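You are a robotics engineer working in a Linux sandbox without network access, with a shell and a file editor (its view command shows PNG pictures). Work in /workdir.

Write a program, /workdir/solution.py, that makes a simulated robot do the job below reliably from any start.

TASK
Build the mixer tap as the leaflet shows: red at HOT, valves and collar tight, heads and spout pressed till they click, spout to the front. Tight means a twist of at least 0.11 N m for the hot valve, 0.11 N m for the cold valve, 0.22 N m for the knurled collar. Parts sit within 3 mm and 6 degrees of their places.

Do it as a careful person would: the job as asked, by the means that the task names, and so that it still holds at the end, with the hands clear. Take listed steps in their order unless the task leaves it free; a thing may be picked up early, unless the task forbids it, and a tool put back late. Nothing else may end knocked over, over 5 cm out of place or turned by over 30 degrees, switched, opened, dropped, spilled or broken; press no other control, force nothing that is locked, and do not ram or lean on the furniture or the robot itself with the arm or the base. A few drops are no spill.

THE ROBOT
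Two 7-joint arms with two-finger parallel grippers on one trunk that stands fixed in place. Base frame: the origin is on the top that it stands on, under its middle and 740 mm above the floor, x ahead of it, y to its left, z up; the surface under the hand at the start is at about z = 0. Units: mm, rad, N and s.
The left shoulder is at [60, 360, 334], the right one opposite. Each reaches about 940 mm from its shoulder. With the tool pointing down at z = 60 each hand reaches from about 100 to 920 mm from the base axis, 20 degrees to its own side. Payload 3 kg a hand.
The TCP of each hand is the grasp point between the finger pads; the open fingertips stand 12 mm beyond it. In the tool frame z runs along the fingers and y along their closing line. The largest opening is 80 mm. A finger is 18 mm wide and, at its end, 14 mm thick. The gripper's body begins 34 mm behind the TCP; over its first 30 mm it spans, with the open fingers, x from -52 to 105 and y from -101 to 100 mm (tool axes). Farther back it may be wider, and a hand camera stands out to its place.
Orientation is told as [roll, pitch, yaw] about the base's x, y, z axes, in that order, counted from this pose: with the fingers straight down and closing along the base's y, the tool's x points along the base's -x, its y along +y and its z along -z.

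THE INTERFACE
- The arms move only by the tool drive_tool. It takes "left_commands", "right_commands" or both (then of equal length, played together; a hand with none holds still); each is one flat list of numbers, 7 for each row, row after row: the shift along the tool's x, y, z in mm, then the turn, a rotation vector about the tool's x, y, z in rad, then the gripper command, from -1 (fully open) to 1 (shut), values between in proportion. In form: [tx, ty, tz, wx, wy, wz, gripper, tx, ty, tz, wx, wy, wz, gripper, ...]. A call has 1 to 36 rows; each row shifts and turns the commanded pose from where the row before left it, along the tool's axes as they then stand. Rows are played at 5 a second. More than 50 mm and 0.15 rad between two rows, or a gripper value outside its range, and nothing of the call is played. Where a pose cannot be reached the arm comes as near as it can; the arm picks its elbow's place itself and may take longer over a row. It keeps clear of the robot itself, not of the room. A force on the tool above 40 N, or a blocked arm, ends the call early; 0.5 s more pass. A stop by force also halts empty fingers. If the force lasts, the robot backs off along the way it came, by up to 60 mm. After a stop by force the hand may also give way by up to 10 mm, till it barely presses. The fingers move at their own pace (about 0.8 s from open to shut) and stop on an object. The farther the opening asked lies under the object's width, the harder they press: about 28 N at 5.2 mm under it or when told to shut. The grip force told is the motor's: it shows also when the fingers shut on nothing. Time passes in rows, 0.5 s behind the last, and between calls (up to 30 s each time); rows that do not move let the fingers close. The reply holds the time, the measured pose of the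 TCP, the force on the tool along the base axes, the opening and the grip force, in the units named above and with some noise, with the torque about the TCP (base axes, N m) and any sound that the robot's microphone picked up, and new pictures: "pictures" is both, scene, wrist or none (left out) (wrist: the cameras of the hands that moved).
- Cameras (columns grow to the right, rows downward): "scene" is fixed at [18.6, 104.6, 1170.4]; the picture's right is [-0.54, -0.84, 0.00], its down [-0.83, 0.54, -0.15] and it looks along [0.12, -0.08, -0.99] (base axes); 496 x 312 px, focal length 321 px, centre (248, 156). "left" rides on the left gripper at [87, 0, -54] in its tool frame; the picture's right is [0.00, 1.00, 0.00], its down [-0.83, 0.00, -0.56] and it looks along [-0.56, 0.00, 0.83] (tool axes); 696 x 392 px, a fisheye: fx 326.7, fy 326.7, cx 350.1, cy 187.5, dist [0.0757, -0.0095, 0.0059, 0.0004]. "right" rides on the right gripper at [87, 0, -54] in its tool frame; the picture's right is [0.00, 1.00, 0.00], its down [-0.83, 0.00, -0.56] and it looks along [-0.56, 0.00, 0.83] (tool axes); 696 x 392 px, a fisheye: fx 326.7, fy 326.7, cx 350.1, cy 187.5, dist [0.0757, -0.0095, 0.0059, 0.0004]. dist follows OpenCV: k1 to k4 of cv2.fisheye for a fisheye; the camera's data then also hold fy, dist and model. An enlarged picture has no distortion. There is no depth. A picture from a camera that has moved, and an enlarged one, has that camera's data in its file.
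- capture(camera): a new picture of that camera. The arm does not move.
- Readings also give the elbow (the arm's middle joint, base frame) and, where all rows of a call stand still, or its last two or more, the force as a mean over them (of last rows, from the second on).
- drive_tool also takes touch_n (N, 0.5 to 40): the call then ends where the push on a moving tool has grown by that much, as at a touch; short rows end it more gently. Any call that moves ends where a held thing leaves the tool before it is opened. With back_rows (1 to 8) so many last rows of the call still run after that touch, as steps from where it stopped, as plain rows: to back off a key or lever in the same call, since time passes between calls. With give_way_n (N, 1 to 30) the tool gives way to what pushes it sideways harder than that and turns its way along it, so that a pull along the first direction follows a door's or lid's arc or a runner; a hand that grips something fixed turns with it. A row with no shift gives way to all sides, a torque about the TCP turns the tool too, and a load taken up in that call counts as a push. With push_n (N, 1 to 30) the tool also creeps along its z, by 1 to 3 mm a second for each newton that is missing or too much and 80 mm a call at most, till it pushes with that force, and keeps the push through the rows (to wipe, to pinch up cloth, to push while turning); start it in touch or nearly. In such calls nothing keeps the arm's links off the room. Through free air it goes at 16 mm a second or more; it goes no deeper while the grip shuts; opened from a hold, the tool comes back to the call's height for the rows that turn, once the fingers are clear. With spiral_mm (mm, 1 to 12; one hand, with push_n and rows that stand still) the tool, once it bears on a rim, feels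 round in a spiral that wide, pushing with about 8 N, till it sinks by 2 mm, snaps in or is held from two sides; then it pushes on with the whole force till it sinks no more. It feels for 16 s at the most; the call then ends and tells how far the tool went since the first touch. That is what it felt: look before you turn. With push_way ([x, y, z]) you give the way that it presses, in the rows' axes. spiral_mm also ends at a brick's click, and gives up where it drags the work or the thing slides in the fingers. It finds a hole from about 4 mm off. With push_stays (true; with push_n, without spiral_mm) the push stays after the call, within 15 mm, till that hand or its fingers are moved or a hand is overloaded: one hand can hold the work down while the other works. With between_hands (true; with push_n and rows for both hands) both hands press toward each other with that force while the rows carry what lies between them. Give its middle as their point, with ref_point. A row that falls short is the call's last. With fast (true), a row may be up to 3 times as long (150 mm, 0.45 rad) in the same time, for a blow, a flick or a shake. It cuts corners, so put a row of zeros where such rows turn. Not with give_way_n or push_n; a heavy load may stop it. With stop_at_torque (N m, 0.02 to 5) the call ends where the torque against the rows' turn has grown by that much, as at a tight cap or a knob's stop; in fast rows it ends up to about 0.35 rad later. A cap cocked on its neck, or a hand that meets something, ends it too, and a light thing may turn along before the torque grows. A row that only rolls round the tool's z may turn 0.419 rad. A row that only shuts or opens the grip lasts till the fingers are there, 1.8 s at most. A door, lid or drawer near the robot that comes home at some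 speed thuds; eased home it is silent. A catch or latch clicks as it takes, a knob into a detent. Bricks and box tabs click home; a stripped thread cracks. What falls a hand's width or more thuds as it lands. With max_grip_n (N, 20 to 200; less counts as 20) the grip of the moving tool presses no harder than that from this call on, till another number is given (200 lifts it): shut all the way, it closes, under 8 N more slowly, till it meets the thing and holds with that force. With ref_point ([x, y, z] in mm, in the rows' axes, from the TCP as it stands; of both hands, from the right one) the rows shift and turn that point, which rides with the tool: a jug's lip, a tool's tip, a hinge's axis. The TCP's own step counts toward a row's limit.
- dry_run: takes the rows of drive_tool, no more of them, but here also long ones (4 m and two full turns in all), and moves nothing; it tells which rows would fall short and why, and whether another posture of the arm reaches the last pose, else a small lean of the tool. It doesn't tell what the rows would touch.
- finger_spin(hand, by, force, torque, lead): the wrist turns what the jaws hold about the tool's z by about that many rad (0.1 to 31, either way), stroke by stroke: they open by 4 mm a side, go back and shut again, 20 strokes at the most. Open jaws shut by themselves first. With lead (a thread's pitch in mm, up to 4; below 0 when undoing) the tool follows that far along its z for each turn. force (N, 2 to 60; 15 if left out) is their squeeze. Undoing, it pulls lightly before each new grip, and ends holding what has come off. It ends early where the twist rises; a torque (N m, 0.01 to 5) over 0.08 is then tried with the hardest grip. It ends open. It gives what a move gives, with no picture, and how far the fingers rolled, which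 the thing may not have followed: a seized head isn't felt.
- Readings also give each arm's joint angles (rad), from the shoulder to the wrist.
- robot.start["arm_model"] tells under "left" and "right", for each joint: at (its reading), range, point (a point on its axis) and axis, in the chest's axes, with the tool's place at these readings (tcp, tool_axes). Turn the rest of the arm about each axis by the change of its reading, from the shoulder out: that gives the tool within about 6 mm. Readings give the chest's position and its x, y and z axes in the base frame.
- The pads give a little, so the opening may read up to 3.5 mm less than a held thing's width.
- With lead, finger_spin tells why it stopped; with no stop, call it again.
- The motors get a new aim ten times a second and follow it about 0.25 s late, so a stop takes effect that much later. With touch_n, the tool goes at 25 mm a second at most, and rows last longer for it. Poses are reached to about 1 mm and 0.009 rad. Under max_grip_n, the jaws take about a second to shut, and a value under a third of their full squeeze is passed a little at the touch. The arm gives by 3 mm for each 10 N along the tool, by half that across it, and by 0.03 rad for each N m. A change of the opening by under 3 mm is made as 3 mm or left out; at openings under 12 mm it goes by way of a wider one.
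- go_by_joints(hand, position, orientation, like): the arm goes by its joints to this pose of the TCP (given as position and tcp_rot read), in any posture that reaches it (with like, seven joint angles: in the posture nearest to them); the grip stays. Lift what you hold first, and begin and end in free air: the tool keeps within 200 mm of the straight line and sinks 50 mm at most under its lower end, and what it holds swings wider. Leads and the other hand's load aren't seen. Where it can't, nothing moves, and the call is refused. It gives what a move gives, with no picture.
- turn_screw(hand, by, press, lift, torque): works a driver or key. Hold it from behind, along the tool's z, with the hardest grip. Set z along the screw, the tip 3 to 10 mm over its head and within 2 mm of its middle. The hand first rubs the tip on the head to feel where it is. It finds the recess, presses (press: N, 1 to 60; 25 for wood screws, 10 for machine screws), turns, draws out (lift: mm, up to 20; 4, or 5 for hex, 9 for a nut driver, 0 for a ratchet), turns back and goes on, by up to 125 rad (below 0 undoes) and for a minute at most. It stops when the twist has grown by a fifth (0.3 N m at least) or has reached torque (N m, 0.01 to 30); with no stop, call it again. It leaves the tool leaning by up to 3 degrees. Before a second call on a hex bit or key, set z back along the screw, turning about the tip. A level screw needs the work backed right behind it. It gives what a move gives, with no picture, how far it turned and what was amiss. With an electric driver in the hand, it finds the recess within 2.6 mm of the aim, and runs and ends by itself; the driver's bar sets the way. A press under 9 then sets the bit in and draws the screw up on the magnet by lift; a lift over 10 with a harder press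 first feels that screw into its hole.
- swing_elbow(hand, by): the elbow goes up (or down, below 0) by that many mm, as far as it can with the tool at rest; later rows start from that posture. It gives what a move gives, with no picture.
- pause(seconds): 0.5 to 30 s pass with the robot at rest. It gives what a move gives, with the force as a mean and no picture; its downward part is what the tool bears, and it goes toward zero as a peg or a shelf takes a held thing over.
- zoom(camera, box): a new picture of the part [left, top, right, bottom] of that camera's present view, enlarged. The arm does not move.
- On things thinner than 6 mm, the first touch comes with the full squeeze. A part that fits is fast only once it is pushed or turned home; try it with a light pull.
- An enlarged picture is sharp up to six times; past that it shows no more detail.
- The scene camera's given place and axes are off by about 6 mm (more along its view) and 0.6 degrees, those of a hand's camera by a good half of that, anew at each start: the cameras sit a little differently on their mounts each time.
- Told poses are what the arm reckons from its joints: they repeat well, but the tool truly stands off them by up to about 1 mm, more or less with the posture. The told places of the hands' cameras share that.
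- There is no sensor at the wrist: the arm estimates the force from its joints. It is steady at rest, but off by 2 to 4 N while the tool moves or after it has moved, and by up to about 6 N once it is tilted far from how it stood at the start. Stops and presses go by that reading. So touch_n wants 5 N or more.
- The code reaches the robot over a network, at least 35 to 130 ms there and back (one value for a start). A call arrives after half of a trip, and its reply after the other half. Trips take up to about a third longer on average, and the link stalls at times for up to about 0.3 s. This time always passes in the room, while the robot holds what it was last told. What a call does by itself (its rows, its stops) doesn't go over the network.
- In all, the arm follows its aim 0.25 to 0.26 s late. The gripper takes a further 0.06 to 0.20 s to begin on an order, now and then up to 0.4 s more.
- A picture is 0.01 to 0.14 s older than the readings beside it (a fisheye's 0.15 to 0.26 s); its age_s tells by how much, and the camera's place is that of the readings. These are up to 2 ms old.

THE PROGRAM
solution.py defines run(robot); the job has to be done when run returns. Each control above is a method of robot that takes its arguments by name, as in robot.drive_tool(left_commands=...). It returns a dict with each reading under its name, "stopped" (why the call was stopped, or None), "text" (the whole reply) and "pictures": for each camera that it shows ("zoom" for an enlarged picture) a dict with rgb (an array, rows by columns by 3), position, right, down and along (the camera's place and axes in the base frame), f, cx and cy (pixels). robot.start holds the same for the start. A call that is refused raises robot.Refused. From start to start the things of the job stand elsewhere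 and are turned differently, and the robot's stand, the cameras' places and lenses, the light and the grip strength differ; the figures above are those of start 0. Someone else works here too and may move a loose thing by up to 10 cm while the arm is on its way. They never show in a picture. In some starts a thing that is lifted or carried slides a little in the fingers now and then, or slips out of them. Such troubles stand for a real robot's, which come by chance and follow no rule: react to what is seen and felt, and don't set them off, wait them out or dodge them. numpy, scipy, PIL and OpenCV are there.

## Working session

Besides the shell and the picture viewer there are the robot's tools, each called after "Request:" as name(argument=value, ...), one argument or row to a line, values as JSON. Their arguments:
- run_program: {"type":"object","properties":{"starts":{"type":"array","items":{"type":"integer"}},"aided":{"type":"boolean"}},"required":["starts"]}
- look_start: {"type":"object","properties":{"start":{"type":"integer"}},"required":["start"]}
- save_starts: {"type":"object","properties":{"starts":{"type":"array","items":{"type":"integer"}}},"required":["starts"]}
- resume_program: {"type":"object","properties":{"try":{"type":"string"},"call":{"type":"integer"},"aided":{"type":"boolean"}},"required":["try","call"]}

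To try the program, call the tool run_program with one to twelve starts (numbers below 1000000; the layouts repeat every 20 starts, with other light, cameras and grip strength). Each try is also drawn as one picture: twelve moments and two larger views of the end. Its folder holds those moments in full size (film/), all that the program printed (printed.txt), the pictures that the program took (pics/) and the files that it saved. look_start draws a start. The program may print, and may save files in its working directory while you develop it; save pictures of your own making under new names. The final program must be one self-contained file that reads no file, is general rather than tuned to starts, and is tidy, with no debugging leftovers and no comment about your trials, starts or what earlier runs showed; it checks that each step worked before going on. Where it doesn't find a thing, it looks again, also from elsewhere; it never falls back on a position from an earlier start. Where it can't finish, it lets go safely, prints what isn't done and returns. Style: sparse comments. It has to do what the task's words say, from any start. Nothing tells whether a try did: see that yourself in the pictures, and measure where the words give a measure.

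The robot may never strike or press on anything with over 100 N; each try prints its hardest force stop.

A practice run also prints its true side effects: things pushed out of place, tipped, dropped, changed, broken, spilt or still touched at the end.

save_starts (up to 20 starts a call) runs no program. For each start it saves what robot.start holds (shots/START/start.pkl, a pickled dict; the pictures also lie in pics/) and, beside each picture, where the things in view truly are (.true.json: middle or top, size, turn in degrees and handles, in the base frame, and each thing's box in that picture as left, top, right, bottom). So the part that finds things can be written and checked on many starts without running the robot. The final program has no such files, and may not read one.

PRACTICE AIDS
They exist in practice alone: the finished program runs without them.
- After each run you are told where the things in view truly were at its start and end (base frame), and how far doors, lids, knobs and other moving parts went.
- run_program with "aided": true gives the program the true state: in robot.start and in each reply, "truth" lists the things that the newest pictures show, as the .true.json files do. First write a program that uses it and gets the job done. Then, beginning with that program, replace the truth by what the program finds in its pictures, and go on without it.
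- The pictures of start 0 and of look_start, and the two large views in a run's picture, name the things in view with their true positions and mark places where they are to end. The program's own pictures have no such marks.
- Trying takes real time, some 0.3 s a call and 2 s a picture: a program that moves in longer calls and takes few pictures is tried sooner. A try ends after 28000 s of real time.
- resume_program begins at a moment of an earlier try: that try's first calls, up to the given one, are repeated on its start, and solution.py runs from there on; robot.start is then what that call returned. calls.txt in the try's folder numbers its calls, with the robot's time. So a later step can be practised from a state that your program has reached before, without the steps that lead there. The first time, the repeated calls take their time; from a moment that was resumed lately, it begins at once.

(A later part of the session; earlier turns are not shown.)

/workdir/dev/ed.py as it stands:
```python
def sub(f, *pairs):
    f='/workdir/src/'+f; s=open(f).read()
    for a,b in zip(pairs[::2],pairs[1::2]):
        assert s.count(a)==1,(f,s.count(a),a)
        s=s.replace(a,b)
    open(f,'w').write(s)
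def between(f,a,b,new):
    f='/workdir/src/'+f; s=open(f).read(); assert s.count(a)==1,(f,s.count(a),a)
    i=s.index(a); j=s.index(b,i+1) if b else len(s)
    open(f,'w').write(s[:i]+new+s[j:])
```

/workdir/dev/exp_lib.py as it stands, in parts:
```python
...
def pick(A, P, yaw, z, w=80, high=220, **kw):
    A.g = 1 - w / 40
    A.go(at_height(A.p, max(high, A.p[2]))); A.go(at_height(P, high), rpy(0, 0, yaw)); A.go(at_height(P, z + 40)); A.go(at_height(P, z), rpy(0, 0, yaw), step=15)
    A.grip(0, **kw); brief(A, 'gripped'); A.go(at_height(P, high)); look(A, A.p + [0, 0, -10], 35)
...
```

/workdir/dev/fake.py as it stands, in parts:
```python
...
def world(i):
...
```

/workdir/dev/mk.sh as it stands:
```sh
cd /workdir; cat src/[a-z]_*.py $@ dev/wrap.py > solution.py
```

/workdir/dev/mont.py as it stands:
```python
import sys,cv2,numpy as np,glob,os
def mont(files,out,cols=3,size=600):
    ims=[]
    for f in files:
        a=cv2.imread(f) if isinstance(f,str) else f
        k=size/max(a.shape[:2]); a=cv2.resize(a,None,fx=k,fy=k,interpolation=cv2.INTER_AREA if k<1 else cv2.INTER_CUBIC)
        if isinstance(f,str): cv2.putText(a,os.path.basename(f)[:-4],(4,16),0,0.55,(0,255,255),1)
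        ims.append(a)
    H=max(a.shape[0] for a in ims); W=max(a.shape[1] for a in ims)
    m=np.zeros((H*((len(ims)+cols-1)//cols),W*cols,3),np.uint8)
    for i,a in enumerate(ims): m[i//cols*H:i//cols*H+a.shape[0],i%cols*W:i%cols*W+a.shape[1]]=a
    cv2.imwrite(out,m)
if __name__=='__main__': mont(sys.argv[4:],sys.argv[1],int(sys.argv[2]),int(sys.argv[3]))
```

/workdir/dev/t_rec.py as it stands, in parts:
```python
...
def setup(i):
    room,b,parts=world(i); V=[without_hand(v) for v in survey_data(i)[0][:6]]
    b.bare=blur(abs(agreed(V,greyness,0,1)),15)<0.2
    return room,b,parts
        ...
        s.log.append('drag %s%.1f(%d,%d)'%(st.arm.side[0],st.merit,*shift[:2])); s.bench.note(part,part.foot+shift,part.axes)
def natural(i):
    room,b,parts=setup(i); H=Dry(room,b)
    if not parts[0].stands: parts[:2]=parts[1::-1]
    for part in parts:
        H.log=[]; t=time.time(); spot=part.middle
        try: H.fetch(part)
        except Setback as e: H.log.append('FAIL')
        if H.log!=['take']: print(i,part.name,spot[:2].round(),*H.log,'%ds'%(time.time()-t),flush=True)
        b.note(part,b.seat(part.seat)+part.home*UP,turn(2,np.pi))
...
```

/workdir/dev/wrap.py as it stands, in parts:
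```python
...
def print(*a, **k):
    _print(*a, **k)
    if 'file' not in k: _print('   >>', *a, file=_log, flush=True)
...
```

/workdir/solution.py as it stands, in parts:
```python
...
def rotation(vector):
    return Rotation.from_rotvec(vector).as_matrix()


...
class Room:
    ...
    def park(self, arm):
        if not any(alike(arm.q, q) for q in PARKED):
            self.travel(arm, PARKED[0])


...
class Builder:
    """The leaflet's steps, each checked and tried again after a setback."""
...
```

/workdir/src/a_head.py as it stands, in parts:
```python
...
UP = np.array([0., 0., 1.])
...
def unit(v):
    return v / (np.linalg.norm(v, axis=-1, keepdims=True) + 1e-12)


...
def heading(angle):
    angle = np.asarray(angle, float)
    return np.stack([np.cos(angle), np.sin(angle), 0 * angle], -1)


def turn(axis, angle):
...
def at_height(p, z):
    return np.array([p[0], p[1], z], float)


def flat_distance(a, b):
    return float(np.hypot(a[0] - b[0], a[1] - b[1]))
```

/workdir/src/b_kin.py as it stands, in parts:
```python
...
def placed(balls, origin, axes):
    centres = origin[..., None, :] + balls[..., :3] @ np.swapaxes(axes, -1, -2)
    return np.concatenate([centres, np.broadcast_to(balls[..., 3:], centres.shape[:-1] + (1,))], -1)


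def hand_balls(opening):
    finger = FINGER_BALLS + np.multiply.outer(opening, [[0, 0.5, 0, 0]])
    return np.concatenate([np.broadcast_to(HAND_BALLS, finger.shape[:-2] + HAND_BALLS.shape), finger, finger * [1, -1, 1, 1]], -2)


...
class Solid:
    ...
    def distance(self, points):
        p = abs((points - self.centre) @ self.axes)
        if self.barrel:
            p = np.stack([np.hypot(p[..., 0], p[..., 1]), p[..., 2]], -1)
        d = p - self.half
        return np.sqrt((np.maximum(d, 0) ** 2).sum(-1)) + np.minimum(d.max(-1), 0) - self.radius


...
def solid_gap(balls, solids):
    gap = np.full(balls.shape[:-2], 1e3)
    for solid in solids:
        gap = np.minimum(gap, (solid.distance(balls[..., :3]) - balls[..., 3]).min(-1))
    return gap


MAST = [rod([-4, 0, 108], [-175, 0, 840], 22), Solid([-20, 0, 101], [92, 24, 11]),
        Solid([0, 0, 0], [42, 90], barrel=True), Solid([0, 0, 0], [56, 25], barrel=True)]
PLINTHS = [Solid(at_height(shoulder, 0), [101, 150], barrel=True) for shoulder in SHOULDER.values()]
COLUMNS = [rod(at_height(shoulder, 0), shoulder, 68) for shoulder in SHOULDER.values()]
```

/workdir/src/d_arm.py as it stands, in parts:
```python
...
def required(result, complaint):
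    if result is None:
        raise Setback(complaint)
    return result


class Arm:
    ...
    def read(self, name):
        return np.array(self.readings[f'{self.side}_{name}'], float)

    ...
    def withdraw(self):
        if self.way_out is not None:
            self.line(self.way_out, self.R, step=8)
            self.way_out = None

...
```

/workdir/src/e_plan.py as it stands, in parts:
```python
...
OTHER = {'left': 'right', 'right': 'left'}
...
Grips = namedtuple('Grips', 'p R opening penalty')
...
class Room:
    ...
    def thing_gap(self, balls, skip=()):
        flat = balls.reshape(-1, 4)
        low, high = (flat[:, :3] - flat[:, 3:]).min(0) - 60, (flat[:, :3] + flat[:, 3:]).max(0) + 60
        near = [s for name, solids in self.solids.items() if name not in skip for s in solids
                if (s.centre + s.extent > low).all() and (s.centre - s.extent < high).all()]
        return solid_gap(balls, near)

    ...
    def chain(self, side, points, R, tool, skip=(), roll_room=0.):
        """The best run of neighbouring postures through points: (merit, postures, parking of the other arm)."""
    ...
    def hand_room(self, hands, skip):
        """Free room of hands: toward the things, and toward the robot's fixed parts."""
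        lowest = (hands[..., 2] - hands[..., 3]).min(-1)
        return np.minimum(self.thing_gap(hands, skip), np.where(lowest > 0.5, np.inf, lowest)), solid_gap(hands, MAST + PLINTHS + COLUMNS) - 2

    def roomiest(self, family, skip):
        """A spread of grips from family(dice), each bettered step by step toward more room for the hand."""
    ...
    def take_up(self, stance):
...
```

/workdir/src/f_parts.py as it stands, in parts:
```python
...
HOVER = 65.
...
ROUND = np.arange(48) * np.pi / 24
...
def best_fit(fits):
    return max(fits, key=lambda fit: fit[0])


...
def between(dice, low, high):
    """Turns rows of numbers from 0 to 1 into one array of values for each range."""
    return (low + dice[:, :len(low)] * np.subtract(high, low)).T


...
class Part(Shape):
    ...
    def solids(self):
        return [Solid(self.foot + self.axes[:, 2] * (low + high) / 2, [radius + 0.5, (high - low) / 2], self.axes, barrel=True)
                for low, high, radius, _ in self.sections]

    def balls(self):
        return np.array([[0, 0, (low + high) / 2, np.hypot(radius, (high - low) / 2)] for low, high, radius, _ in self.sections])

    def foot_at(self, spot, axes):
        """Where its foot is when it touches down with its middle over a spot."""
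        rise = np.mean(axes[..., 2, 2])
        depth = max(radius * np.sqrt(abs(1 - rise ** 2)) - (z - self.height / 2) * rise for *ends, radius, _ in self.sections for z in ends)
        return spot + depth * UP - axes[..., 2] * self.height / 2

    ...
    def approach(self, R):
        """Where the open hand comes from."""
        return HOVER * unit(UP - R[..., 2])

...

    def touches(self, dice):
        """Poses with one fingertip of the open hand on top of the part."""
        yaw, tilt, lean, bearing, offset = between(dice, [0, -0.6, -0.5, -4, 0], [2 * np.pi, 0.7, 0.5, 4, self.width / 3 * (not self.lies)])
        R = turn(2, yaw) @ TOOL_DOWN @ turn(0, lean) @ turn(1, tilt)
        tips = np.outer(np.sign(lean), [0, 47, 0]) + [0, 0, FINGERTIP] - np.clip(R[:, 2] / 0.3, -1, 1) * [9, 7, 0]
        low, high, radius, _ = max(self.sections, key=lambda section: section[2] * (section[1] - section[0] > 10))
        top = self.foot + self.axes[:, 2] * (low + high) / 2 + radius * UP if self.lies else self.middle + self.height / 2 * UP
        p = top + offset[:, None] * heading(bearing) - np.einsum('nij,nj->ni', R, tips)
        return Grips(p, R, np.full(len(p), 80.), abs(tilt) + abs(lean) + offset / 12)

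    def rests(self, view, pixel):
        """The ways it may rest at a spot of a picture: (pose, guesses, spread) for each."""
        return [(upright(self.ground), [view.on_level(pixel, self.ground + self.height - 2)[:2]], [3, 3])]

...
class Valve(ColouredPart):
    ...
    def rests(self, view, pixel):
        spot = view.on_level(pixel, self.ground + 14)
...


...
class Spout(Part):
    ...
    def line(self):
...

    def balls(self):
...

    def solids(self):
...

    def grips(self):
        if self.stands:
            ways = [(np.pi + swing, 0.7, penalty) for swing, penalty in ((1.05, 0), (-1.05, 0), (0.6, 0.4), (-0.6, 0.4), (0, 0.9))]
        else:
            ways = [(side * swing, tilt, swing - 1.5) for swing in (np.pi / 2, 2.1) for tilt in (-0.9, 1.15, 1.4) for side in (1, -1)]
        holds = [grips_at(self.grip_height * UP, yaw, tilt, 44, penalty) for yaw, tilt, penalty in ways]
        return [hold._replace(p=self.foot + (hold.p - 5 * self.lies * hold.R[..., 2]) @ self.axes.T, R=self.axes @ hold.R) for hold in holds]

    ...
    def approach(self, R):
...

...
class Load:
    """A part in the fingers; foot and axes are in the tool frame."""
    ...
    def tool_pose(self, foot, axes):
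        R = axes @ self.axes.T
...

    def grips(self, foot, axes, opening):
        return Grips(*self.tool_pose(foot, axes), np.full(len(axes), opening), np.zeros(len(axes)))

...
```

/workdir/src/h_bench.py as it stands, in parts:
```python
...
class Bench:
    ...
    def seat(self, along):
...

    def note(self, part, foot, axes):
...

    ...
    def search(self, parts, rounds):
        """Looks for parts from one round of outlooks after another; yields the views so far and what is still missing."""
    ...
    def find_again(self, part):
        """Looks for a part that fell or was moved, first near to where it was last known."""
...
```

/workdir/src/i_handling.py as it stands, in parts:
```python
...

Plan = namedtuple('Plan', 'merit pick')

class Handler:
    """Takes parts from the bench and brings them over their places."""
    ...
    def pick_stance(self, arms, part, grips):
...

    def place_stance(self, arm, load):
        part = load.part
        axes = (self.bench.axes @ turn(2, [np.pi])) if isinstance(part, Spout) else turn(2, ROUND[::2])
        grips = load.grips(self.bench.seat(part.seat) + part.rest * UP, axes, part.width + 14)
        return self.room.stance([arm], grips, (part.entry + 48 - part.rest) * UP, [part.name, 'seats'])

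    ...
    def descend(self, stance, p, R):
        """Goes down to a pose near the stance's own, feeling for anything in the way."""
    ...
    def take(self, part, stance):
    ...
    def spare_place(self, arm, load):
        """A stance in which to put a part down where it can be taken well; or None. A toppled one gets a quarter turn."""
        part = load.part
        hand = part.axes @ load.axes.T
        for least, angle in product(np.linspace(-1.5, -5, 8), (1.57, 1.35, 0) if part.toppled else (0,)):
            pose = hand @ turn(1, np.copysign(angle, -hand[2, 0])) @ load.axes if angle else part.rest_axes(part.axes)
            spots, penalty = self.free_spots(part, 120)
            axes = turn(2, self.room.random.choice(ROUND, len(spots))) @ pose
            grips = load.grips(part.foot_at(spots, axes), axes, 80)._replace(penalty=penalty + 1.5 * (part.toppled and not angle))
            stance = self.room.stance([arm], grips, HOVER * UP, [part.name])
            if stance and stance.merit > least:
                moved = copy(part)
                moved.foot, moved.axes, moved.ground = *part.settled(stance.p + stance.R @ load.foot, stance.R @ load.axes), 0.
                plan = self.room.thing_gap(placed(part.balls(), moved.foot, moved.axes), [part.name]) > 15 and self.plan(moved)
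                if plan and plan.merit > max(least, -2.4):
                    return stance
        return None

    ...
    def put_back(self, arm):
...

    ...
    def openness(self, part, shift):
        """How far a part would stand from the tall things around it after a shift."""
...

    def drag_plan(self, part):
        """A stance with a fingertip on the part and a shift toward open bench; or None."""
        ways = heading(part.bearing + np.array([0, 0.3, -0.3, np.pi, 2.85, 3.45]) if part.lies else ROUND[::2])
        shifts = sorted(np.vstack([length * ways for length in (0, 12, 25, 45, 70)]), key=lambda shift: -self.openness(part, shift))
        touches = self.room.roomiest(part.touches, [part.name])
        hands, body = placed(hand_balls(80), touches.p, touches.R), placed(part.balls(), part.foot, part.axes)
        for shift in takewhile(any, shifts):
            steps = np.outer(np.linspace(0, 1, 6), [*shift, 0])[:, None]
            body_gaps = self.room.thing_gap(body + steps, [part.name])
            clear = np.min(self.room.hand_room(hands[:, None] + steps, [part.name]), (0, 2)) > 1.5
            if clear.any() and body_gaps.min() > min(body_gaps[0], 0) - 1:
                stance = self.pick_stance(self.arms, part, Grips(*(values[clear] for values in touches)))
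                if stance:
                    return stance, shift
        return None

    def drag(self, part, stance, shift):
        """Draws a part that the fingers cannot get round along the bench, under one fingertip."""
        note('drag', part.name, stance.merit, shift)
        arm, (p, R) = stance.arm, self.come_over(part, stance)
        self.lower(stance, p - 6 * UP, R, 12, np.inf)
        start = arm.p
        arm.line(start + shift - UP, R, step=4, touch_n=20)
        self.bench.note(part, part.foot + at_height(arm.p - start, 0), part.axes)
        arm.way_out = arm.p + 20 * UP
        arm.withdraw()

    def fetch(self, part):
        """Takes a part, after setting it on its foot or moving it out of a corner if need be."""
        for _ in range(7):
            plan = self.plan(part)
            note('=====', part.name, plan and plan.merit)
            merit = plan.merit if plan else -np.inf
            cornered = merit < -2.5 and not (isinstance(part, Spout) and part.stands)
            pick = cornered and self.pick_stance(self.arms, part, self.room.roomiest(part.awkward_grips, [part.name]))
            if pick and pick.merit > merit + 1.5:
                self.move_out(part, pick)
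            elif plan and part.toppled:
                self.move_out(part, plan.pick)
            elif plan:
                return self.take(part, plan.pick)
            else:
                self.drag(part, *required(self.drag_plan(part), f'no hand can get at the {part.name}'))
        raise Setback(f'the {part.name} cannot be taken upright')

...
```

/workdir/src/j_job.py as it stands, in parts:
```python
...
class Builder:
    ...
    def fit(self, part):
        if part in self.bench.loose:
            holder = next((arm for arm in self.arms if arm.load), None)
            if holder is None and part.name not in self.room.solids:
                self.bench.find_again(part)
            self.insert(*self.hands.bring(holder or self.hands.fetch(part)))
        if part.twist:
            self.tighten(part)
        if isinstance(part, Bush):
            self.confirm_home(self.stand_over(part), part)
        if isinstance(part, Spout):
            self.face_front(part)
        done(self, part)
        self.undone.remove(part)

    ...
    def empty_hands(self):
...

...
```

```bash
cd /workdir/dev; cat > t_d3.py <<'E'
from fake import *
room,b,parts=world(8); H=Handler(room,b)
for part in parts:
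    if 'collar' in part.name: break
    if len(sys.argv)<2: b.note(part,b.seat(part.seat)+part.home*UP,turn(2,np.pi))
for fam in (part.touches,part.awkward_grips):
  G=room.roomiest(fam,[part.name]); h=placed(hand_balls(G.opening),G.p,G.R); t,r=room.hand_room(h,[part.name])
  for k in np.argsort(-np.minimum(t,r))[:8]:
    why=min(((float(solid_gap(h[k],v)),n) for n,v in room.solids.items() if n!=part.name))
    d=[s.distance(h[k][:,:3])-h[k][:,3] for s in MAST+PLINTHS+COLUMNS]; j=np.unravel_index(np.argmin(d),np.shape(d))
    print(G.p[k],G.R[k][:,0],G.R[k][:,2],'%.1f %.1f'%(t[k],r[k]),why[1],int(j[0]),hand_balls(80)[j[1]],[(lambda c:c and round(float(c[0]),1))(room.chain(s,[G.p[k]+part.approach(G.R[k]),G.p[k]],G.R[k],hand_balls(G.opening[k]),[part.name])) for s in OTHER])
E
python t_d3.py; grep -n "plinth\|PLINTH" -ri *.py ../tmp/*.py | cut -c1-150 | head
```

```text
[ 210.03 -287.52   53.64] [ 0.95 -0.27 -0.14] [-0.01  0.43 -0.9 ] 2.6 2.3 deck 5 [  0.  78. -86.  26.] [None, None]
[ 225.78 -375.95   33.14] [-0.73 -0.65  0.2 ] [-0.15 -0.14 -0.98] 2.0 2.8 deck 5 [ 11.  93. -42.   9.] [None, None]
[ 209.1  -284.75   53.84] [ 0.96 -0.25 -0.12] [-0.    0.44 -0.9 ] 2.6 2.0 deck 5 [  0.  78. -86.  26.] [None, None]
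[ 209.17 -287.78   52.91] [ 0.96 -0.24 -0.15] [-0.04  0.42 -0.91] 1.0 3.5 deck 5 [-36.   0. -68.  22.] [None, None]
[ 225.2  -380.32   35.73] [-0.74 -0.64  0.23] [-0.14 -0.19 -0.97] 2.4 0.9 spout 5 [ 11.  93. -42.   9.] [None, None]
[ 208.24 -287.36   53.4 ] [ 0.96 -0.25 -0.13] [-0.01  0.43 -0.9 ] 2.2 0.7 deck 5 [-36.   0. -68.  22.] [None, None]
[ 209.47 -287.21   52.57] [ 0.97 -0.23 -0.11] [-0.01  0.41 -0.91] 0.6 2.0 deck 5 [-36.   0. -68.  22.] [None, None]
[ 206.7  -292.59   53.36] [ 0.96 -0.23 -0.18] [-0.06  0.43 -0.9 ] 1.6 0.2 cold tap head 5 [-36.   0. -68.  22.] [None, None]
[ 185.   -334.     20.45] [ 0.91 -0.34 -0.24] [-0.22  0.09 -0.97] -10.5 -17.1 deck 5 [-43.   8. -51.  13.] [None, None]
[ 186.16 -334.97   21.65] [ 0.92 -0.24 -0.31] [-0.26  0.21 -0.94] -10.7 -17.2 cold tap head 5 [-43.   8. -51.  13.] [None, None]
[ 185.89 -334.82   22.24] [ 0.92 -0.25 -0.31] [-0.25  0.23 -0.94] -10.1 -17.8 deck 5 [-43.   8. -51.  13.] [None, None]
[ 185.   -334.     24.75] [ 0.92 -0.33 -0.23] [-0.21  0.08 -0.97] -9.3 -18.1 deck 5 [-43.   8. -51.  13.] [None, None]
[ 185.93 -333.47   22.12] [-0.5  -0.82  0.28] [-0.28 -0.16 -0.95] -17.7 -18.7 deck 5 [ 93.   0. -64.  21.] [None, None]
[ 186.07 -333.31   22.33] [-0.49 -0.81  0.32] [-0.3  -0.19 -0.93] -18.8 -17.5 deck 5 [ 93.   0. -64.  21.] [None, None]
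[ 186.33 -333.13   22.31] [-0.49 -0.81  0.32] [-0.3  -0.19 -0.93] -19.0 -17.3 deck 5 [ 93.   0. -64.  21.] [None, None]
[ 185.  -334.    23.5] [ 0.59  0.77 -0.25] [-0.06 -0.27 -0.96] -19.1 -19.1 deck 5 [-43.  -8. -51.  13.] [None, None]
t_d3.py:10:    d=[s.distance(h[k][:,:3])-h[k][:,3] for s in MAST+PLINTHS+COLUMNS]; j=np.unravel_index(np.argmin(d),np.shape(d))
t_drag.py:13:things,robot=room.thing_gap(hands,[part.name]),solid_gap(hands,MAST+PLINTHS+COLUMNS)-2
t_drag2.py:12:    return np.minimum(room.thing_gap(hands,[part.name]),(hands[...,2]-hands[...,3]).min(-1)+3),solid_gap(hands,MAST+PLINTHS+COLUMNS)-2,p
t_rec.py:41:                if room.thing_gap(B,[part.name])>-3 and solid_gap(B,PLINTHS+MAST)>-15: break
t_why.py:12:    things,robot=room.thing_gap(hands,[part.name]),solid_gap(hands,MAST+PLINTHS+COLUMNS)-2
x6.py:2:S2=MAST+PLINTHS+COLUMNS
```

```bash
cd /workdir/dev; head -30 x6.py | cut -c1-220; echo ----; ls ../tmp | head -50; grep -h "fall short" -r ../runs/*/log.txt | sed 's/^[0-9]* //' | cut -c1-420 | sort | uniq | head -8
```

```text
from x4 import *
S2=MAST+PLINTHS+COLUMNS
def g(p,R): return float(solid_gap(placed(H,p,R),S2))-2
print('boundary',np.sort([g(b[1],b[2]) for b in B+B2]).round())
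f=np.sort([g(b[1],b[2]) for b in F+F2]); print('free',len(f),f[:60].round())
----
a.png
b.png
c.png
exp.py
exp2.py
o1
o2
rec_a.txt
rec_b.txt
scenes.png
scenes0.png
scenes1.png
state.py
w1
w2
in_reach<descend<take dry_r l  left hand would fall short: row 1, 2 (row 1: the arm would meet the robot's body; short by 33.0 mm and 0.0 rad; no clear posture reaches the last pose from here; it does with the tool turned by [0.0, 0.262, 0.0] rad about the base axes)
in_reach<descend<take dry_r l  left hand would fall short: row 2 (row 2: the arm would meet the robot's body; short by 18.0 mm and 0.0 rad; no clear posture reaches the last pose from here; it does with the tool turned by [-0.175, -0.209, 0.0] rad about the base axes)
in_reach<descend<take dry_r r  right hand would fall short: row 1 (row 1: the arm would meet the robot's body; short by 34.0 mm and 0.0 rad; no clear posture reaches the last pose from here; it does with the tool turned by [0.157, -0.209, 0.0] rad about the base axes)
in_reach<descend<take dry_r r  right hand would fall short: row 1, 2 (row 1: the arm would meet the robot's body; short by 20.0 mm and 0.0 rad; no clear posture reaches the last pose from here; it does with the tool turned by [0.209, -0.157, 0.0] rad about the base axes)
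in_reach<descend<take dry_r r  right hand would fall short: row 1, 2 (row 1: the arm would meet the robot's body; short by 22.0 mm and 0.0 rad; no clear posture reaches the last pose from here; it does with the tool turned by [0.0, 0.262, 0.0] rad about the base axes)
in_reach<descend<take dry_r r  right hand would fall short: row 1, 2 (row 1: the arm would meet the robot's body; short by 23.0 mm and 0.0 rad; no clear posture reaches the last pose from here; it does with the tool turned by [0.0, 0.262, 0.0] rad about the base axes)
in_reach<descend<take dry_r r  right hand would fall short: row 1, 2 (row 1: the arm would meet the robot's body; short by 31.0 mm and 0.0 rad; no clear posture reaches the last pose from here; it does with the tool turned by [0.227, 0.14, 0.0] rad about the base axes)
in_reach<descend<take dry_r r  right hand would fall short: row 1, 2 (row 1: the arm would meet the robot's body; short by 9.0 mm and 0.0 rad; no clear posture reaches the last pose from here; it does with the tool turned by [0.401, 0.314, -0.105] rad about the base axes)
```

```bash
cd /workdir/dev; cat x4.py | cut -c1-200 | head -20; python x6.py 2>&1 | tail -12 | cut -c1-300; cat guard.py | cut -c1-220 | head -50
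```

```text
from x3 import *
import collections
B2=[];F2=[];c=collections.Counter()
for s,p,way,R,t in pickle.load(open('../runs/028_start7/probe.pkl','rb')):
    m=re.search(r'\(row (\d+): ([^;]*); short by ([\d.]+)',t); c[s,m and (min(3,int(m[1])),m[2][:30])]+=1
    k=int(m[1]) if m else 37
    F2+=[(s,p-5*way*(j-2),R) for j in range(2,k-1)]
    if m and k>2 and 'meet' in m[2]: B2.append((s,p-way*(5*(k-2)-float(m[3])),R,m[2][-4:]))
if __name__=='__main__':
    print(c.most_common(8))
    rows=sorted([(near(p,R)[:3]+(s,p.round(),near(p,R)[3].round(),w)) for s,p,R,w in B2],key=lambda r:(r[6],r[3],r[5][2]))
    for r in rows[::2]: d=r[5][:2]-[60,360]; print(r[6],r[3][0],r[0],H[r[1]].astype(int),round(r[2]),'z',int(r[5][2]),'ang',int(np.degrees(np.arctan2(d[1],d[0]))))
    ims=[]
    for v in run_views("027_start7")+run_views("028_start7"):
        im=tag(v); b=MAST[1]
        C=np.array([[i,j,k] for i in (-1,1) for j in (-1,1) for k in (-1,1)]); uv=v.project(b.centre+C*b.half).astype(int)
        for i in range(8):
            for j in range(i):
                if abs(C[i]-C[j]).sum()==2: cv2.line(im,tuple(uv[i]),tuple(uv[j]),(0,255,0),1)
        for z in (0,90): cv2.polylines(im,[v.project(42*heading(ROUND)+z*UP).astype(np.int32)],True,(0,0,255),1)
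  -4.  -4.  -4.  -4.  -4.  -4.  -4.  -4.  -4.  -4.  -3.  -3.  -3.  -3.  -3.  -3.  -3.  -3.  -3.  -3.  -3.  -3.  -3.  -3.  -3.  -3.  -3.  -3.  -3.  -3.  -2.  -2.  -2.
  -2.  -2.  -2.  -2.  -2.  -2.  -2.  -2.  -2.  -2.  -2.  -2.  -2.  -2.  -2.  -2.  -2.  -2.  -2.  -2.  -2.  -2.  -2.  -2.  -2.  -2.  -2.  -2.  -2.  -1.  -1.  -1.  -1.
  -1.  -1.  -1.  -1.  -1.  -1.  -1.  -1.  -1.  -1.  -1.  -1.  -1.  -1.  -1.  -1.  -1.  -1.  -1.  -1.  -1.  -1.  -1.  -1.  -1.  -0.  -0.  -0.  -0.  -0.  -0.  -0.  -0.
  -0.  -0.  -0.  -0.  -0.  -0.  -0.   0.   0.   0.   0.   0.   0.   0.   0.   0.   0.   0.   0.   0.   1.   1.   1.   1.   1.   1.   1.   1.   1.   1.   1.   1.   1.
   1.   1.   1.   1.   1.   1.   1.   1.   2.   2.   2.   2.   2.   2.   2.   2.   2.   2.   2.   2.   2.   2.   3.   3.   3.   3.   4.   4.   4.   4.   4.   4.   4.
   4.   4.   4.   4.   5.   5.   5.   5.   5.   5.   5.   5.   5.   6.   6.   6.   6.   6.   6.   6.   6.   6.   6.   6.   6.   6.   7.   7.   7.   7.   7.   7.   8.
   8.   8.   8.   8.   9.   9.  10.  10.  10.  10.  11.  11.  11.  11.  12.  12.  12.  13.  13.  13.  13.  14.  14.  14.  14.  15.  15.  15.  16.  16.  16.  16.  17.
  17.  17.  18.  18.  18.  19.  20.  20.  20.  21.  21.  22.  22.  22.  22.  23.  24.  24.  24.  24.  25.  26.  26.  26.  26.  27.  27.  27.  27.  28.  28.  29.  29.
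  29.  30.  30.  30.  30.  30.  31.  31.  31.  31.  32.  32.  33.  34.  34.  34.  34.  34.  35.  36.  37.  38.  39.  39.  40.  41.  43.  46.  46.  47.  47.  47.  48.
  48.  49.  50.  50.  53.  53.  54.  55.  57.  57.  59.  62.  66.  67.  70.  72.  72.  73.  77.  82.  88.  88.  89. 114. 129. 130. 131.]
free 15560 [-32. -32. -32. -29. -29. -29. -29. -29. -29. -28. -28. -28. -28. -28. -28. -28. -28. -28. -28. -28. -27. -27. -27. -27. -27. -27. -27. -26. -26. -26. -26. -26. -26.
 -26. -26. -25. -25. -25. -25. -25. -25. -25. -25. -25. -25. -25. -25. -25. -25. -25. -25. -24. -24. -24. -24. -23. -23. -23. -23. -23.]
from lib import *
import re
first=True
for f in sorted(glob.glob('../runs/009*/guard.pkl')):
    rows=[]
    for side,ql,qr,short,txt in pickle.load(open(f,'rb')):
        q=dict(left=ql,right=qr); other='left' if side=='right' else 'right'
        B=arm_balls(side,q[side],hand_balls(80)); O=arm_balls(other,q[other],hand_balls(80))
        G=np.array([[ball_gap(b,o) for o in O] for b in B]); M=np.array([[solid_gap(b,[m]) for m in MAST] for b in B]); S=np.array([[ball_gap(b,o) for o in B[:3]] for b in B[5:]])
        am=lambda G:(int(G.min()),*map(int,np.unravel_index(G.argmin(),G.shape)))
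        t=' '.join(txt)
        if first and t: print(t); first=False
        m=re.search(r'would meet [a-z ]*|joint [0-9, ]+at|stretched|limit at \d+ N',t)
        rows.append((m.group(0) if m else t[:40],am(G),am(M),am(S),int(short),forward(side,q[side])[2].astype(int)))
    for r in sorted(rows,key=lambda r:r[0]): print(*r)
```

```bash
cd /workdir/dev; python - <<'E' > /dev/null
from fake import *
room,b,parts=world(8); H=Handler(room,b)
for part in parts:
    if 'collar' in part.name: break
    b.note(part,b.seat(part.seat)+part.home*UP,turn(2,np.pi))
out=[]
for kind,fam,n in (('t',part.touches,260),('g',part.awkward_grips,60)):
    G=fam(room.random.random((60000,5))); h=placed(hand_balls(G.opening),G.p,G.R); t,r=room.hand_room(h,[part.name])
    ok=np.flatnonzero((t>2)&(r>-60)); ok=ok[np.argsort(-r[ok]+room.random.normal(0,12,len(ok)))][:n]
    out+=[(kind,G.p[k].round(1).tolist(),Rotation.from_matrix(G.R[k]).as_rotvec().round(4).tolist(),round(float(t[k]),1),round(float(r[k]),1)) for k in ok]
open('../tmp/exp3.py','w').write('''

POSES=%r
def run(robot):
    import pickle
    B=Builder(robot); out=[]
    for a in B.arms: B.room.park(a)
    for a in B.arms:
        for kind,p,v,t,r in POSES:
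            R=rotation(v); row=[*((np.array(p)-a.p)@a.R),*Rotation.from_matrix(a.R.T@R).as_rotvec(),-1]
            out.append((a.side,kind,p,v,t,r,robot.dry_run(**{a.side+'_commands':[float(x) for x in row]})['text']))
    pickle.dump(out,open('probe.pkl','wb'))
'''%out)
E
cd ..; sh dev/mk.sh tmp/exp3.py; wc solution.py
```

```text
  2023  15278 123380 solution.py
```

Request:
run_program(
  starts=[8],
  aided=true,
)

```text
start 8: the program ran to its end; ended at 32 s after 644 calls; force stops 0; side effects: none; picture: runs/035_start8/film.png
truly, at the start (base frame, mm): valve shroud middle [206.0, 161.0, 22.0], turned 167.0 degrees; valve shroud middle [60.0, -102.0, 22.0], turned 144.0 degrees; spout bush middle [415.0, -68.0, 13.0], turned -124.0 degrees; hot valve middle [315.0, 118.0, 33.0], turned -90.0 degrees; hot tap head middle [358.0, -571.0, 16.0], turned -51.0 degrees; cold valve middle [306.0, -29.0, 11.0], turned 95.0 degrees; cold tap head middle [267.0, -551.0, 16.0], turned -105.0 degrees; knurled collar middle [185.0, -334.0, 10.0], turned -56.0 degrees; swan neck spout middle [317.0, -450.0, 115.0], turned -90.0 degrees; leaflet middle [609.0, -101.0, 133.0], turned -78.0 degrees
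truly, at the end (base frame, mm): valve shroud middle [206.0, 161.0, 22.0], turned 167.0 degrees; valve shroud middle [60.0, -102.0, 22.0], turned 144.0 degrees; spout bush middle [415.0, -68.0, 13.0], turned -124.0 degrees; hot valve middle [315.0, 118.0, 33.0], turned -90.0 degrees; hot tap head middle [358.0, -571.0, 16.0], turned -51.0 degrees; cold valve middle [306.0, -29.0, 11.0], turned 95.0 degrees; cold tap head middle [267.0, -551.0, 16.0], turned -105.0 degrees; knurled collar middle [185.0, -334.0, 10.0], turned -56.0 degrees; swan neck spout middle [317.0, -450.0, 115.0], turned -90.0 degrees
```

```bash
cd /workdir/dev; python - <<'E'
from lib import *
import re,collections
D=pickle.load(open('../runs/035_start8/probe.pkl','rb'))
c=collections.Counter((d[0],d[1],re.sub(r'[-\d.]+','#',d[6])[:230]) for d in D)
for k,v in c.most_common(9): print(v,k)
ok=[d for d in D if 'no clear posture' not in d[6] and 'no posture' not in d[6]]
for d in sorted(ok,key=lambda d:d[5])[::max(1,len(ok)//25)]:
    R=rotation(d[3]); print(d[0],d[1],d[2],R[:,0],R[:,2],d[4],d[5])
E
```

```text
115 ('left', 't', 'left hand would fall short: row # (row #: the arm would meet the other arm; short by # mm and # rad; no clear posture reaches the last pose from here)')
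101 ('right', 't', 'right hand would fall short: row # (row #: joint #, # at its end (# is at the shoulder); short by # mm and # rad; no clear posture reaches the last pose from here; it does with the tool turned by [#, #, #] rad about the base axes)')
56 ('right', 't', "right hand would fall short: row # (row #: the arm would meet the robot's body; short by # mm and # rad; no clear posture reaches the last pose from here; it does with the tool turned by [#, #, #] rad about the base axes)")
56 ('right', 't', "right hand would fall short: row # (row #: the arm would meet the robot's body; short by # mm and # rad; no clear posture reaches the last pose from here)")
54 ('left', 't', "left hand would fall short: row # (row #: the arm would meet the robot's body; short by # mm and # rad; no clear posture reaches the last pose from here)")
52 ('left', 't', 'left hand would fall short: row # (row #: the arm would meet the other arm; short by # mm and # rad; no clear posture reaches the last pose from here; it does with the tool turned by [#, #, #] rad about the base axes)')
44 ('right', 'g', "right hand would fall short: row # (row #: the arm would meet the robot's body; short by # mm and # rad; no clear posture reaches the last pose from here)")
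42 ('left', 'g', 'left hand would fall short: row # (row #: the arm would meet the other arm; short by # mm and # rad; no clear posture reaches the last pose from here)')
40 ('right', 't', 'right hand would fall short: row # (row #: joint #, # at its end (# is at the shoulder); short by # mm and # rad; no clear posture reaches the last pose from here)')
```

```bash
cd /workdir/dev; python - <<'E'
from fake import *
import re,collections
room,b,parts=world(8)
for part in parts:
    if 'collar' in part.name: break
    b.note(part,b.seat(part.seat)+part.home*UP,turn(2,np.pi))
D=pickle.load(open('../runs/035_start8/probe.pkl','rb'))
print(np.sort([d[5] for d in D])[::-1][:40:2])
rows=[]
for d in D:
    m=re.search(r'turned by (\[.*?\])',d[6])
    if m:
        v=np.array(eval(m[1])); R=rotation(v)@rotation(d[3]); t,r=room.hand_room(placed(hand_balls(80),np.array(d[2]),R),[part.name]); rows.append((float(t),float(r),d[0],d[1],d[2],R[:,0],R[:,2],round(float(np.linalg.norm(v)),2),d[5]))
print(np.sort([r[1] for r in rows])[::8].round())
for r in sorted(rows,key=lambda r:-r[0])[:14]: print('%.1f %.1f'%r[:2],*r[2:])
E
```

```text
[ -3.5  -8.2 -10.8 -11.5 -11.6 -12.9 -13.5 -14.7 -15.2 -15.3 -15.5 -16.2 -16.6 -16.7 -16.7 -17.1 -17.1 -17.9 -18.1 -18.8]
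[-9. -6. -4. -3. -2. -1. -1. -1. -0.  0.  1.  2.  2.  2.  3.  3.  3.  4.  4.  4.  5.  5.  6.  6.  6.  7.  7.  8.  8.  9.  9. 12.]
-2.7 -9.0 right t [224.9, -354.6, 45.7] [-0.69 -0.72  0.09] [-0.01 -0.11 -0.99] 0.26 -23.7
-5.1 -0.2 right t [204.2, -295.1, 54.9] [ 0.94 -0.24 -0.26] [-0.12  0.49 -0.87] 0.52 -43.1
-5.2 -8.0 right t [211.3, -355.3, 46.9] [-0.67 -0.71  0.2 ] [-0.2  -0.08 -0.98] 0.53 -34.4
-7.7 -2.8 right t [200.3, -291.2, 54.5] [ 0.95 -0.27 -0.17] [-0.11  0.23 -0.97] 0.26 -8.2
-8.0 -2.7 left t [215.4, -367.6, 47.4] [-0.71 -0.61  0.37] [-0.31 -0.2  -0.93] 0.52 -28.9
-8.1 -1.0 right t [194.2, -303.2, 57.4] [ 0.92 -0.29 -0.25] [-0.25  0.05 -0.97] 0.53 -15.2
-8.1 -1.6 right t [215.4, -367.6, 47.4] [-0.7  -0.62  0.36] [-0.31 -0.2  -0.93] 0.52 -28.9
-8.5 7.2 left t [221.2, -371.1, 47.7] [-0.67 -0.64  0.37] [-0.31 -0.22 -0.93] 0.52 -22.4
-8.5 7.2 right t [221.2, -371.1, 47.7] [-0.67 -0.64  0.37] [-0.31 -0.22 -0.93] 0.52 -22.4
-8.8 0.3 right t [195.2, -292.5, 53.9] [ 0.93 -0.2  -0.3 ] [-0.23  0.31 -0.92] 0.26 -13.5
-9.1 -3.4 right t [212.4, -356.9, 47.5] [-0.64 -0.72  0.28] [-0.24 -0.16 -0.96] 0.53 -33.1
-9.1 0.6 right t [210.4, -299.4, 54.8] [ 0.92 -0.34 -0.2 ] [-0.09  0.32 -0.94] 0.26 -14.7
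-9.2 -2.4 right t [179.7, -284.0, 37.9] [-0.98  0.15  0.16] [-0.2  -0.37 -0.91] 0.52 -33.3
-9.2 8.4 left t [219.7, -366.3, 45.1] [-0.66 -0.66  0.35] [-0.33 -0.16 -0.93] 0.53 -23.2
```

```bash
cd /workdir/dev; (timeout 560 python t_rec.py 2 3 7 0 4 8 13 > ../tmp/rec_a.txt 2>&1 &) ; timeout 560 python t_rec.py 12 10 19 1 5 9 17 > ../tmp/rec_b.txt 2>&1; sleep 5; cat ../tmp/rec_a.txt ../tmp/rec_b.txt | wc -l;  cat ../tmp/rec_a.txt ../tmp/rec_b.txt | grep "FAIL\|drag\|None\|Error" | cut -c1-220
```

```text
80
7 shroud 1 [116. 240.] 1.6 drag r-1.1(16,-41) drag r-0.1(15,-19) drag r-0.1(0,11) FAIL 27s
0 spout bush [156. 199.] 3.1 r-1.2>None r-1.2>-2.2(478,-328) r-0.1>-0.2(452,-357) l-0.3>-1.0(491,485) take 17s
4 hot tap head [ 289. -123.] 1.6 FAIL 8s
8 knurled collar [ 158. -442.] 1.6 FAIL 9s
8 spout [ 427. -525.] 1.6 r-0.0>None r-0.2>None r-0.2>None r-0.4>None r-0.4>None r-0.4>None r-0.5>None FAIL 30s
13 hot valve [349. 386.] 1.6 drag l-0.6(69,4) l-0.4>-0.5(562,-20) take 9s
12 hot valve [217. 305.] 1.6 drag l-1.0(11,43) l-5.9>-0.4(292,563) take 11s
12 knurled collar [71. -2.] 1.6 FAIL 12s
10 spout [ 296. -286.] 1.6 drag l-0.4(-60,-35) drag l-0.9(24,-1) FAIL 21s
19 hot tap head [ 297. -222.] 3.1 FAIL 8s
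9 spout [449.  -3.] 1.6 r-1.3>None r-1.3>None r-1.6>None r-2.0>None l-2.2>None r-2.3>None r-2.3>None FAIL 32s
17 hot valve [228. 267.] 1.6 FAIL 5s
17 hot tap head [ 268. -175.] 3.1 drag r-2.0(-11,3) FAIL 18s
17 spout bush [119. -25.] 1.6 drag l-3.1(-62,-31) l-3.5>-2.2(466,340) l-0.1>-0.3(553,407) take 16s
```

```bash
cd /workdir/dev; python - <<'E'
from ed import *
between('f_parts.py','''    def touches(self, dice):''','''    def rests(self, view, pixel):
        """The ways''','')
between('i_handling.py','''    def drag_plan(self''','''    def fetch(self''','''    def push_plan(self, part, arm, load):
        """A stance with the held spout's stem behind a part, the stroke from there and the part's shift; or None."""
        shifts = sorted(np.vstack([length * heading(ROUND[::2]) for length in (0, 30, 55, 80)]), key=lambda s: -self.openness(part, s))
        body, shares = placed(part.balls(), part.foot, part.axes), np.linspace(0, 1, 7)[:, None, None]
        skip = [part.name, load.part.name]
        for shift in takewhile(any, shifts):
            behind = unit(shift) * ((body[:, 3] + (part.middle - body[:, :3]) @ unit(shift)).max() + 15)
            grips = load.grips(at_height(part.middle - behind, part.ground + 8), turn(2, ROUND), load.part.width + 14)
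            stroke = shift + 6 * unit(shift)
            tools = placed(np.vstack([hand_balls(grips.opening[0]), load.balls()]), grips.p, grips.R)
            clear = np.min(self.room.hand_room(tools[:, None] + shares * [*stroke, 0], skip), (0, 2)) > 1
            gaps = self.room.thing_gap(body + shares * [*shift, 0], skip)
            if clear.any() and gaps.min() > min(gaps[0], 0) - 1:
                stance = self.room.stance([arm], Grips(*(values[clear] for values in grips)), HOVER * UP, skip)
                if stance:
                    return stance, stroke, shift
        return None

    def push_out(self, part):
        """Slides a part that no hand can get at toward open bench, with the spout's stem as a longer finger."""
        spout = self.bench.spout
        at_hand = spout is not part and spout.stands and spout.name in self.room.solids
        picks = filter(None, (self.pick_stance([arm], spout, grips) for grips in spout.grips() * at_hand for arm in self.arms))
        plans = [(pick, self.push_plan(part, pick.arm, Load(spout, pick.p, pick.R))) for pick in picks]
        plans = [Plan(pick.merit + push[0].merit + 5 * self.openness(part, push[2]), pick) for pick, push in plans if push]
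        arm = self.take(spout, best_fit(required(plans or None, f'no hand can get at the {part.name}')).pick)
        stance, stroke, shift = required(self.push_plan(part, arm, arm.load), f'no room behind the {part.name}')
        note('push', part.name, stance.merit, shift)
        self.room.take_up(stance)
        self.descend(stance, stance.p, stance.R)
        arm.line(stance.p + stroke, stance.R, step=4, touch_n=10)
        self.bench.note(part, part.foot + shift * flat_distance(arm.p, stance.p) / np.linalg.norm(stroke), part.axes)
        arm.way_out = arm.p + HOVER * UP - 5 * unit(shift)
        arm.withdraw()
        self.put_back(arm)

''')
sub('i_handling.py',"self.drag(part, *required(self.drag_plan(part), f'no hand can get at the {part.name}'))","self.push_out(part)",
"at_hand = spout is not part and spout.stands and spout.name in self.room.solids\n        picks = filter(None, (self.pick_stance([arm], spout, grips) for grips in spout.grips() * at_hand for arm in self.arms))",
"holds = spout.grips() if spout is not part and spout.stands and spout.name in self.room.solids else []\n        picks = filter(None, (self.pick_stance([arm], spout, grips) for grips in holds for arm in self.arms))")
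sub('j_job.py','''            holder = next((arm for arm in self.arms if arm.load), None)
            if holder is None and part.name not in self.room.solids:
                self.bench.find_again(part)
''','''            holder = next((arm for arm in self.arms if arm.load and arm.load.part is part), None)
            if holder is None:
                self.empty_hands()
                if part.name not in self.room.solids:
                    self.bench.find_again(part)
''')
s=open('/workdir/dev/t_rec.py').read()
a=s.index("    def drag(s"); b=s.index("def natural")
s=s[:a]+'''    def push_out(self,part):
        spout = self.bench.spout
        holds = spout.grips() if spout is not part and spout.stands and spout.name in self.room.solids else []
        picks = filter(None, (self.pick_stance([arm], spout, grips) for grips in holds for arm in self.arms))
        plans = [(pick, self.push_plan(part, pick.arm, Load(spout, pick.p, pick.R))) for pick in picks]
        plans = [(pick.merit + push[0].merit + 5 * self.openness(part, push[2]), pick,push) for pick, push in plans if push]
        _,pick,(st,_,shift)=best_fit(required(plans or None,''))
        self.log.append('push %s%.1f %.1f(%d,%d)'%(st.arm.side[0],pick.merit,st.merit,*shift[:2])); self.bench.note(part,part.foot+shift,part.axes)
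'''+s[b:]
open('/workdir/dev/t_rec.py','w').write(s)
E
timeout 100 python t_rec.py n 8; (timeout 400 python t_rec.py 7 4 8 13 > ../tmp/rec_a.txt 2>&1 &) ; timeout 400 python t_rec.py 12 19 17 > ../tmp/rec_b.txt 2>&1; sleep 30; cat ../tmp/rec_a.txt ../tmp/rec_b.txt | wc -l;  cat ../tmp/rec_a.txt ../tmp/rec_b.txt | grep "FAIL\|push\|None\|Error" | cut -c1-220
```

```text
8 cold valve [306. -29.] l-2.8>-0.6(470,336) take 4s
8 knurled collar [ 185. -334.] push r-0.2 -3.4(0,-80) push r-0.2 -2.2(-20,-77) take 39s
35
7 shroud 1 [116. 240.] 1.6 push l-0.2 -2.1(-69,-39) r-0.8>-0.7(293,-311) r-0.1>-0.3(404,-467) r-0.8>-0.1(421,-458) take 26s
7 hot tap head [ 286. -155.] 3.1 push r-0.1 -0.1(-40,-69) l-0.4>-0.7(292,-456) r-0.5>-0.2(312,-525) take 13s
4 hot tap head [ 289. -123.] 1.6 push r-0.1 -0.1(0,-80) l-1.1>-0.7(475,-331) r-0.2>-0.1(512,-376) take 12s
8 knurled collar [ 158. -442.] 1.6 push r-0.2 -2.2(-38,-38) push r-0.1 -2.1(-69,-39) r-1.7>-0.6(434,-621) r-0.1>-0.2(404,-623) take 40s
12 hot valve [217. 305.] 1.6 push r-0.1 -1.0(21,21) r-4.6>-0.8(494,-315) take 9s
12 knurled collar [71. -2.] 1.6 FAIL 44s
19 hot tap head [ 297. -222.] 3.1 FAIL 3s
17 hot valve [228. 267.] 1.6 FAIL 3s
17 hot tap head [ 268. -175.] 3.1 push r-0.1 -0.1(-20,-77) r-2.7>-0.4(461,-390) r-0.4>-0.1(502,-428) take 13s
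17 spout bush [119. -25.] 1.6 push r-0.1 -0.1(-20,-77) l-2.0>-2.2(487,355) r-0.2>-0.5(402,374) take 19s
```

```bash
cd /workdir/dev; cat > t_sp.py <<'E'
from t_rec import *
for i in (8,9,10,2,7,17):
    room,b,parts=setup(i); H=Handler(room,b)
    for part in parts[:-1]: b.note(part,b.seat(part.seat)+part.home*UP,turn(2,np.pi))
    part=parts[-1]
    for side in (1,-1):
        axes=turn(0,side*np.pi/2); b.note(part,part.foot_at(np.array([400,-400.,0]),axes),axes); out=[]
        for k,g in enumerate(part.grips()):
            low=(placed(hand_balls(44),g.p[0],g.R[0])@[0,0,1,-1]).min()
            if low>0.5: out.append((k,[(lambda s:s and round(float(s.merit),1))(H.place_stance(a,Load(part,g.p[0],g.R[0]))) for a in H.arms]))
        print(i,side,out)
E
python t_sp.py
```

```text
8 1 [(1, [None, None]), (2, [None, None]), (4, [None, None])]
8 -1 [(0, [-0.4, -0.3]), (3, [-0.5, -0.1]), (5, [-0.5, -0.2])]
9 1 [(1, [-0.3, -0.4]), (2, [-0.1, -0.5]), (4, [-0.2, -0.5])]
9 -1 [(0, [None, None]), (3, [None, None]), (5, [None, None])]
10 1 [(1, [-0.3, -1.3]), (2, [-0.3, -0.7]), (4, [-1.6, -0.9])]
10 -1 [(0, [-0.4, -0.4]), (3, [-0.3, -0.1]), (5, [-0.5, -0.1])]
2 1 [(1, [-0.3, -0.7]), (2, [-0.1, -0.4]), (4, [-0.2, -0.5])]
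2 -1 [(0, [-0.7, -0.3]), (3, [-0.4, -0.1]), (5, [-0.5, -0.2])]
7 1 [(1, [-0.4, -0.4]), (2, [-0.1, -0.3]), (4, [-0.1, -0.5])]
7 -1 [(0, [-1.3, -0.3]), (3, [-0.7, -0.3]), (5, [-0.9, -1.6])]
17 1 [(1, [-0.4, -0.4]), (2, [-0.1, -0.5]), (4, [-0.1, -0.6])]
17 -1 [(0, [-0.8, -0.3]), (3, [-2.4, -0.6]), (5, [None, -1.8])]
```

```bash
cd /workdir/dev; python - <<'E'
from ed import *
sub('i_handling.py','''        axes = (self.bench.axes @ turn(2, [np.pi])) if isinstance(part, Spout) else turn(2, ROUND[::2])
        grips = load.grips(self.bench.seat(part.seat) + part.rest * UP, axes, part.width + 14)
''','''        yaws, penalty = (np.pi + SWIVEL, 3 * abs(SWIVEL)) if isinstance(part, Spout) else (ROUND[::2], 0)
        grips = load.grips(self.bench.seat(part.seat) + part.rest * UP, self.bench.axes @ turn(2, yaws), part.width + 14, penalty)
''',"Plan = namedtuple","SWIVEL = np.array([0, 0.25, -0.25])\nPlan = namedtuple",
"axes, 80)._replace(penalty=penalty + 1.5","axes, 80, penalty + 1.5")
sub('f_parts.py','''    def grips(self, foot, axes, opening):
        return Grips(*self.tool_pose(foot, axes), np.full(len(axes), opening), np.zeros(len(axes)))''','''    def grips(self, foot, axes, opening, penalty=0.):
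        return Grips(*self.tool_pose(foot, axes), np.full(len(axes), opening), np.full(len(axes), penalty))''',
"[(side * swing, tilt, swing - 1.5) for swing in (np.pi / 2, 2.1) for tilt in (-0.9, 1.15, 1.4) for side in (1, -1)]",
"[(side * (np.pi / 2 + swing), tilt, abs(swing)) for swing in (0, 0.2, -0.2) for tilt in (-0.9, 0.9, 1.3) for side in (1, -1)]")
E
python t_sp.py | cut -c1-260
```

```text
8 1 [(1, [None, None]), (4, [None, -1.9])]
8 -1 [(0, [-0.4, -0.3]), (5, [-0.5, -0.2])]
9 1 [(1, [-0.3, -0.4]), (4, [-0.2, -0.5])]
9 -1 [(0, [None, None]), (5, [-1.9, None])]
10 1 [(1, [-0.3, -1.3]), (4, [-0.8, -0.7])]
10 -1 [(0, [-0.4, -0.4]), (5, [-0.4, -0.1])]
2 1 [(1, [-0.3, -0.7]), (4, [-0.2, -0.5])]
2 -1 [(0, [-0.7, -0.3]), (5, [-0.5, -0.2])]
7 1 [(1, [-0.4, -0.4]), (4, [-0.1, -0.4])]
7 -1 [(0, [-1.3, -0.3]), (5, [-0.7, -0.8])]
17 1 [(1, [-0.4, -0.4]), (4, [-0.1, -0.6])]
17 -1 [(0, [-0.8, -0.3]), (5, [-1.5, -0.9])]
```

```bash
cd /workdir/dev; python - <<'E'
from ed import *
sub('f_parts.py',"[(side * (np.pi / 2 + swing), tilt, abs(swing)) for swing in (0, 0.2, -0.2) for tilt in (-0.9, 0.9, 1.3) for side in (1, -1)]",
"[(side * np.pi / 2, tilt, 0) for tilt in (-0.9, -1.3, 1.15, 1.4) for side in (1, -1)]")
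E
python t_sp.py | cut -c1-260 | head -4; cd ..; sh dev/mk.sh
```

```text
8 1 [(1, [None, None]), (3, [None, None]), (4, [None, -2.2]), (6, [None, -1.8])]
8 -1 [(0, [-0.4, -0.3]), (2, [None, None]), (5, [-0.5, -0.1]), (7, [-0.5, -0.2])]
9 1 [(1, [-0.3, -0.4]), (3, [None, None]), (4, [-0.1, -0.5]), (6, [-0.2, -0.5])]
9 -1 [(0, [None, None]), (2, [None, None]), (5, [-2.2, None]), (7, [-1.8, None])]
```

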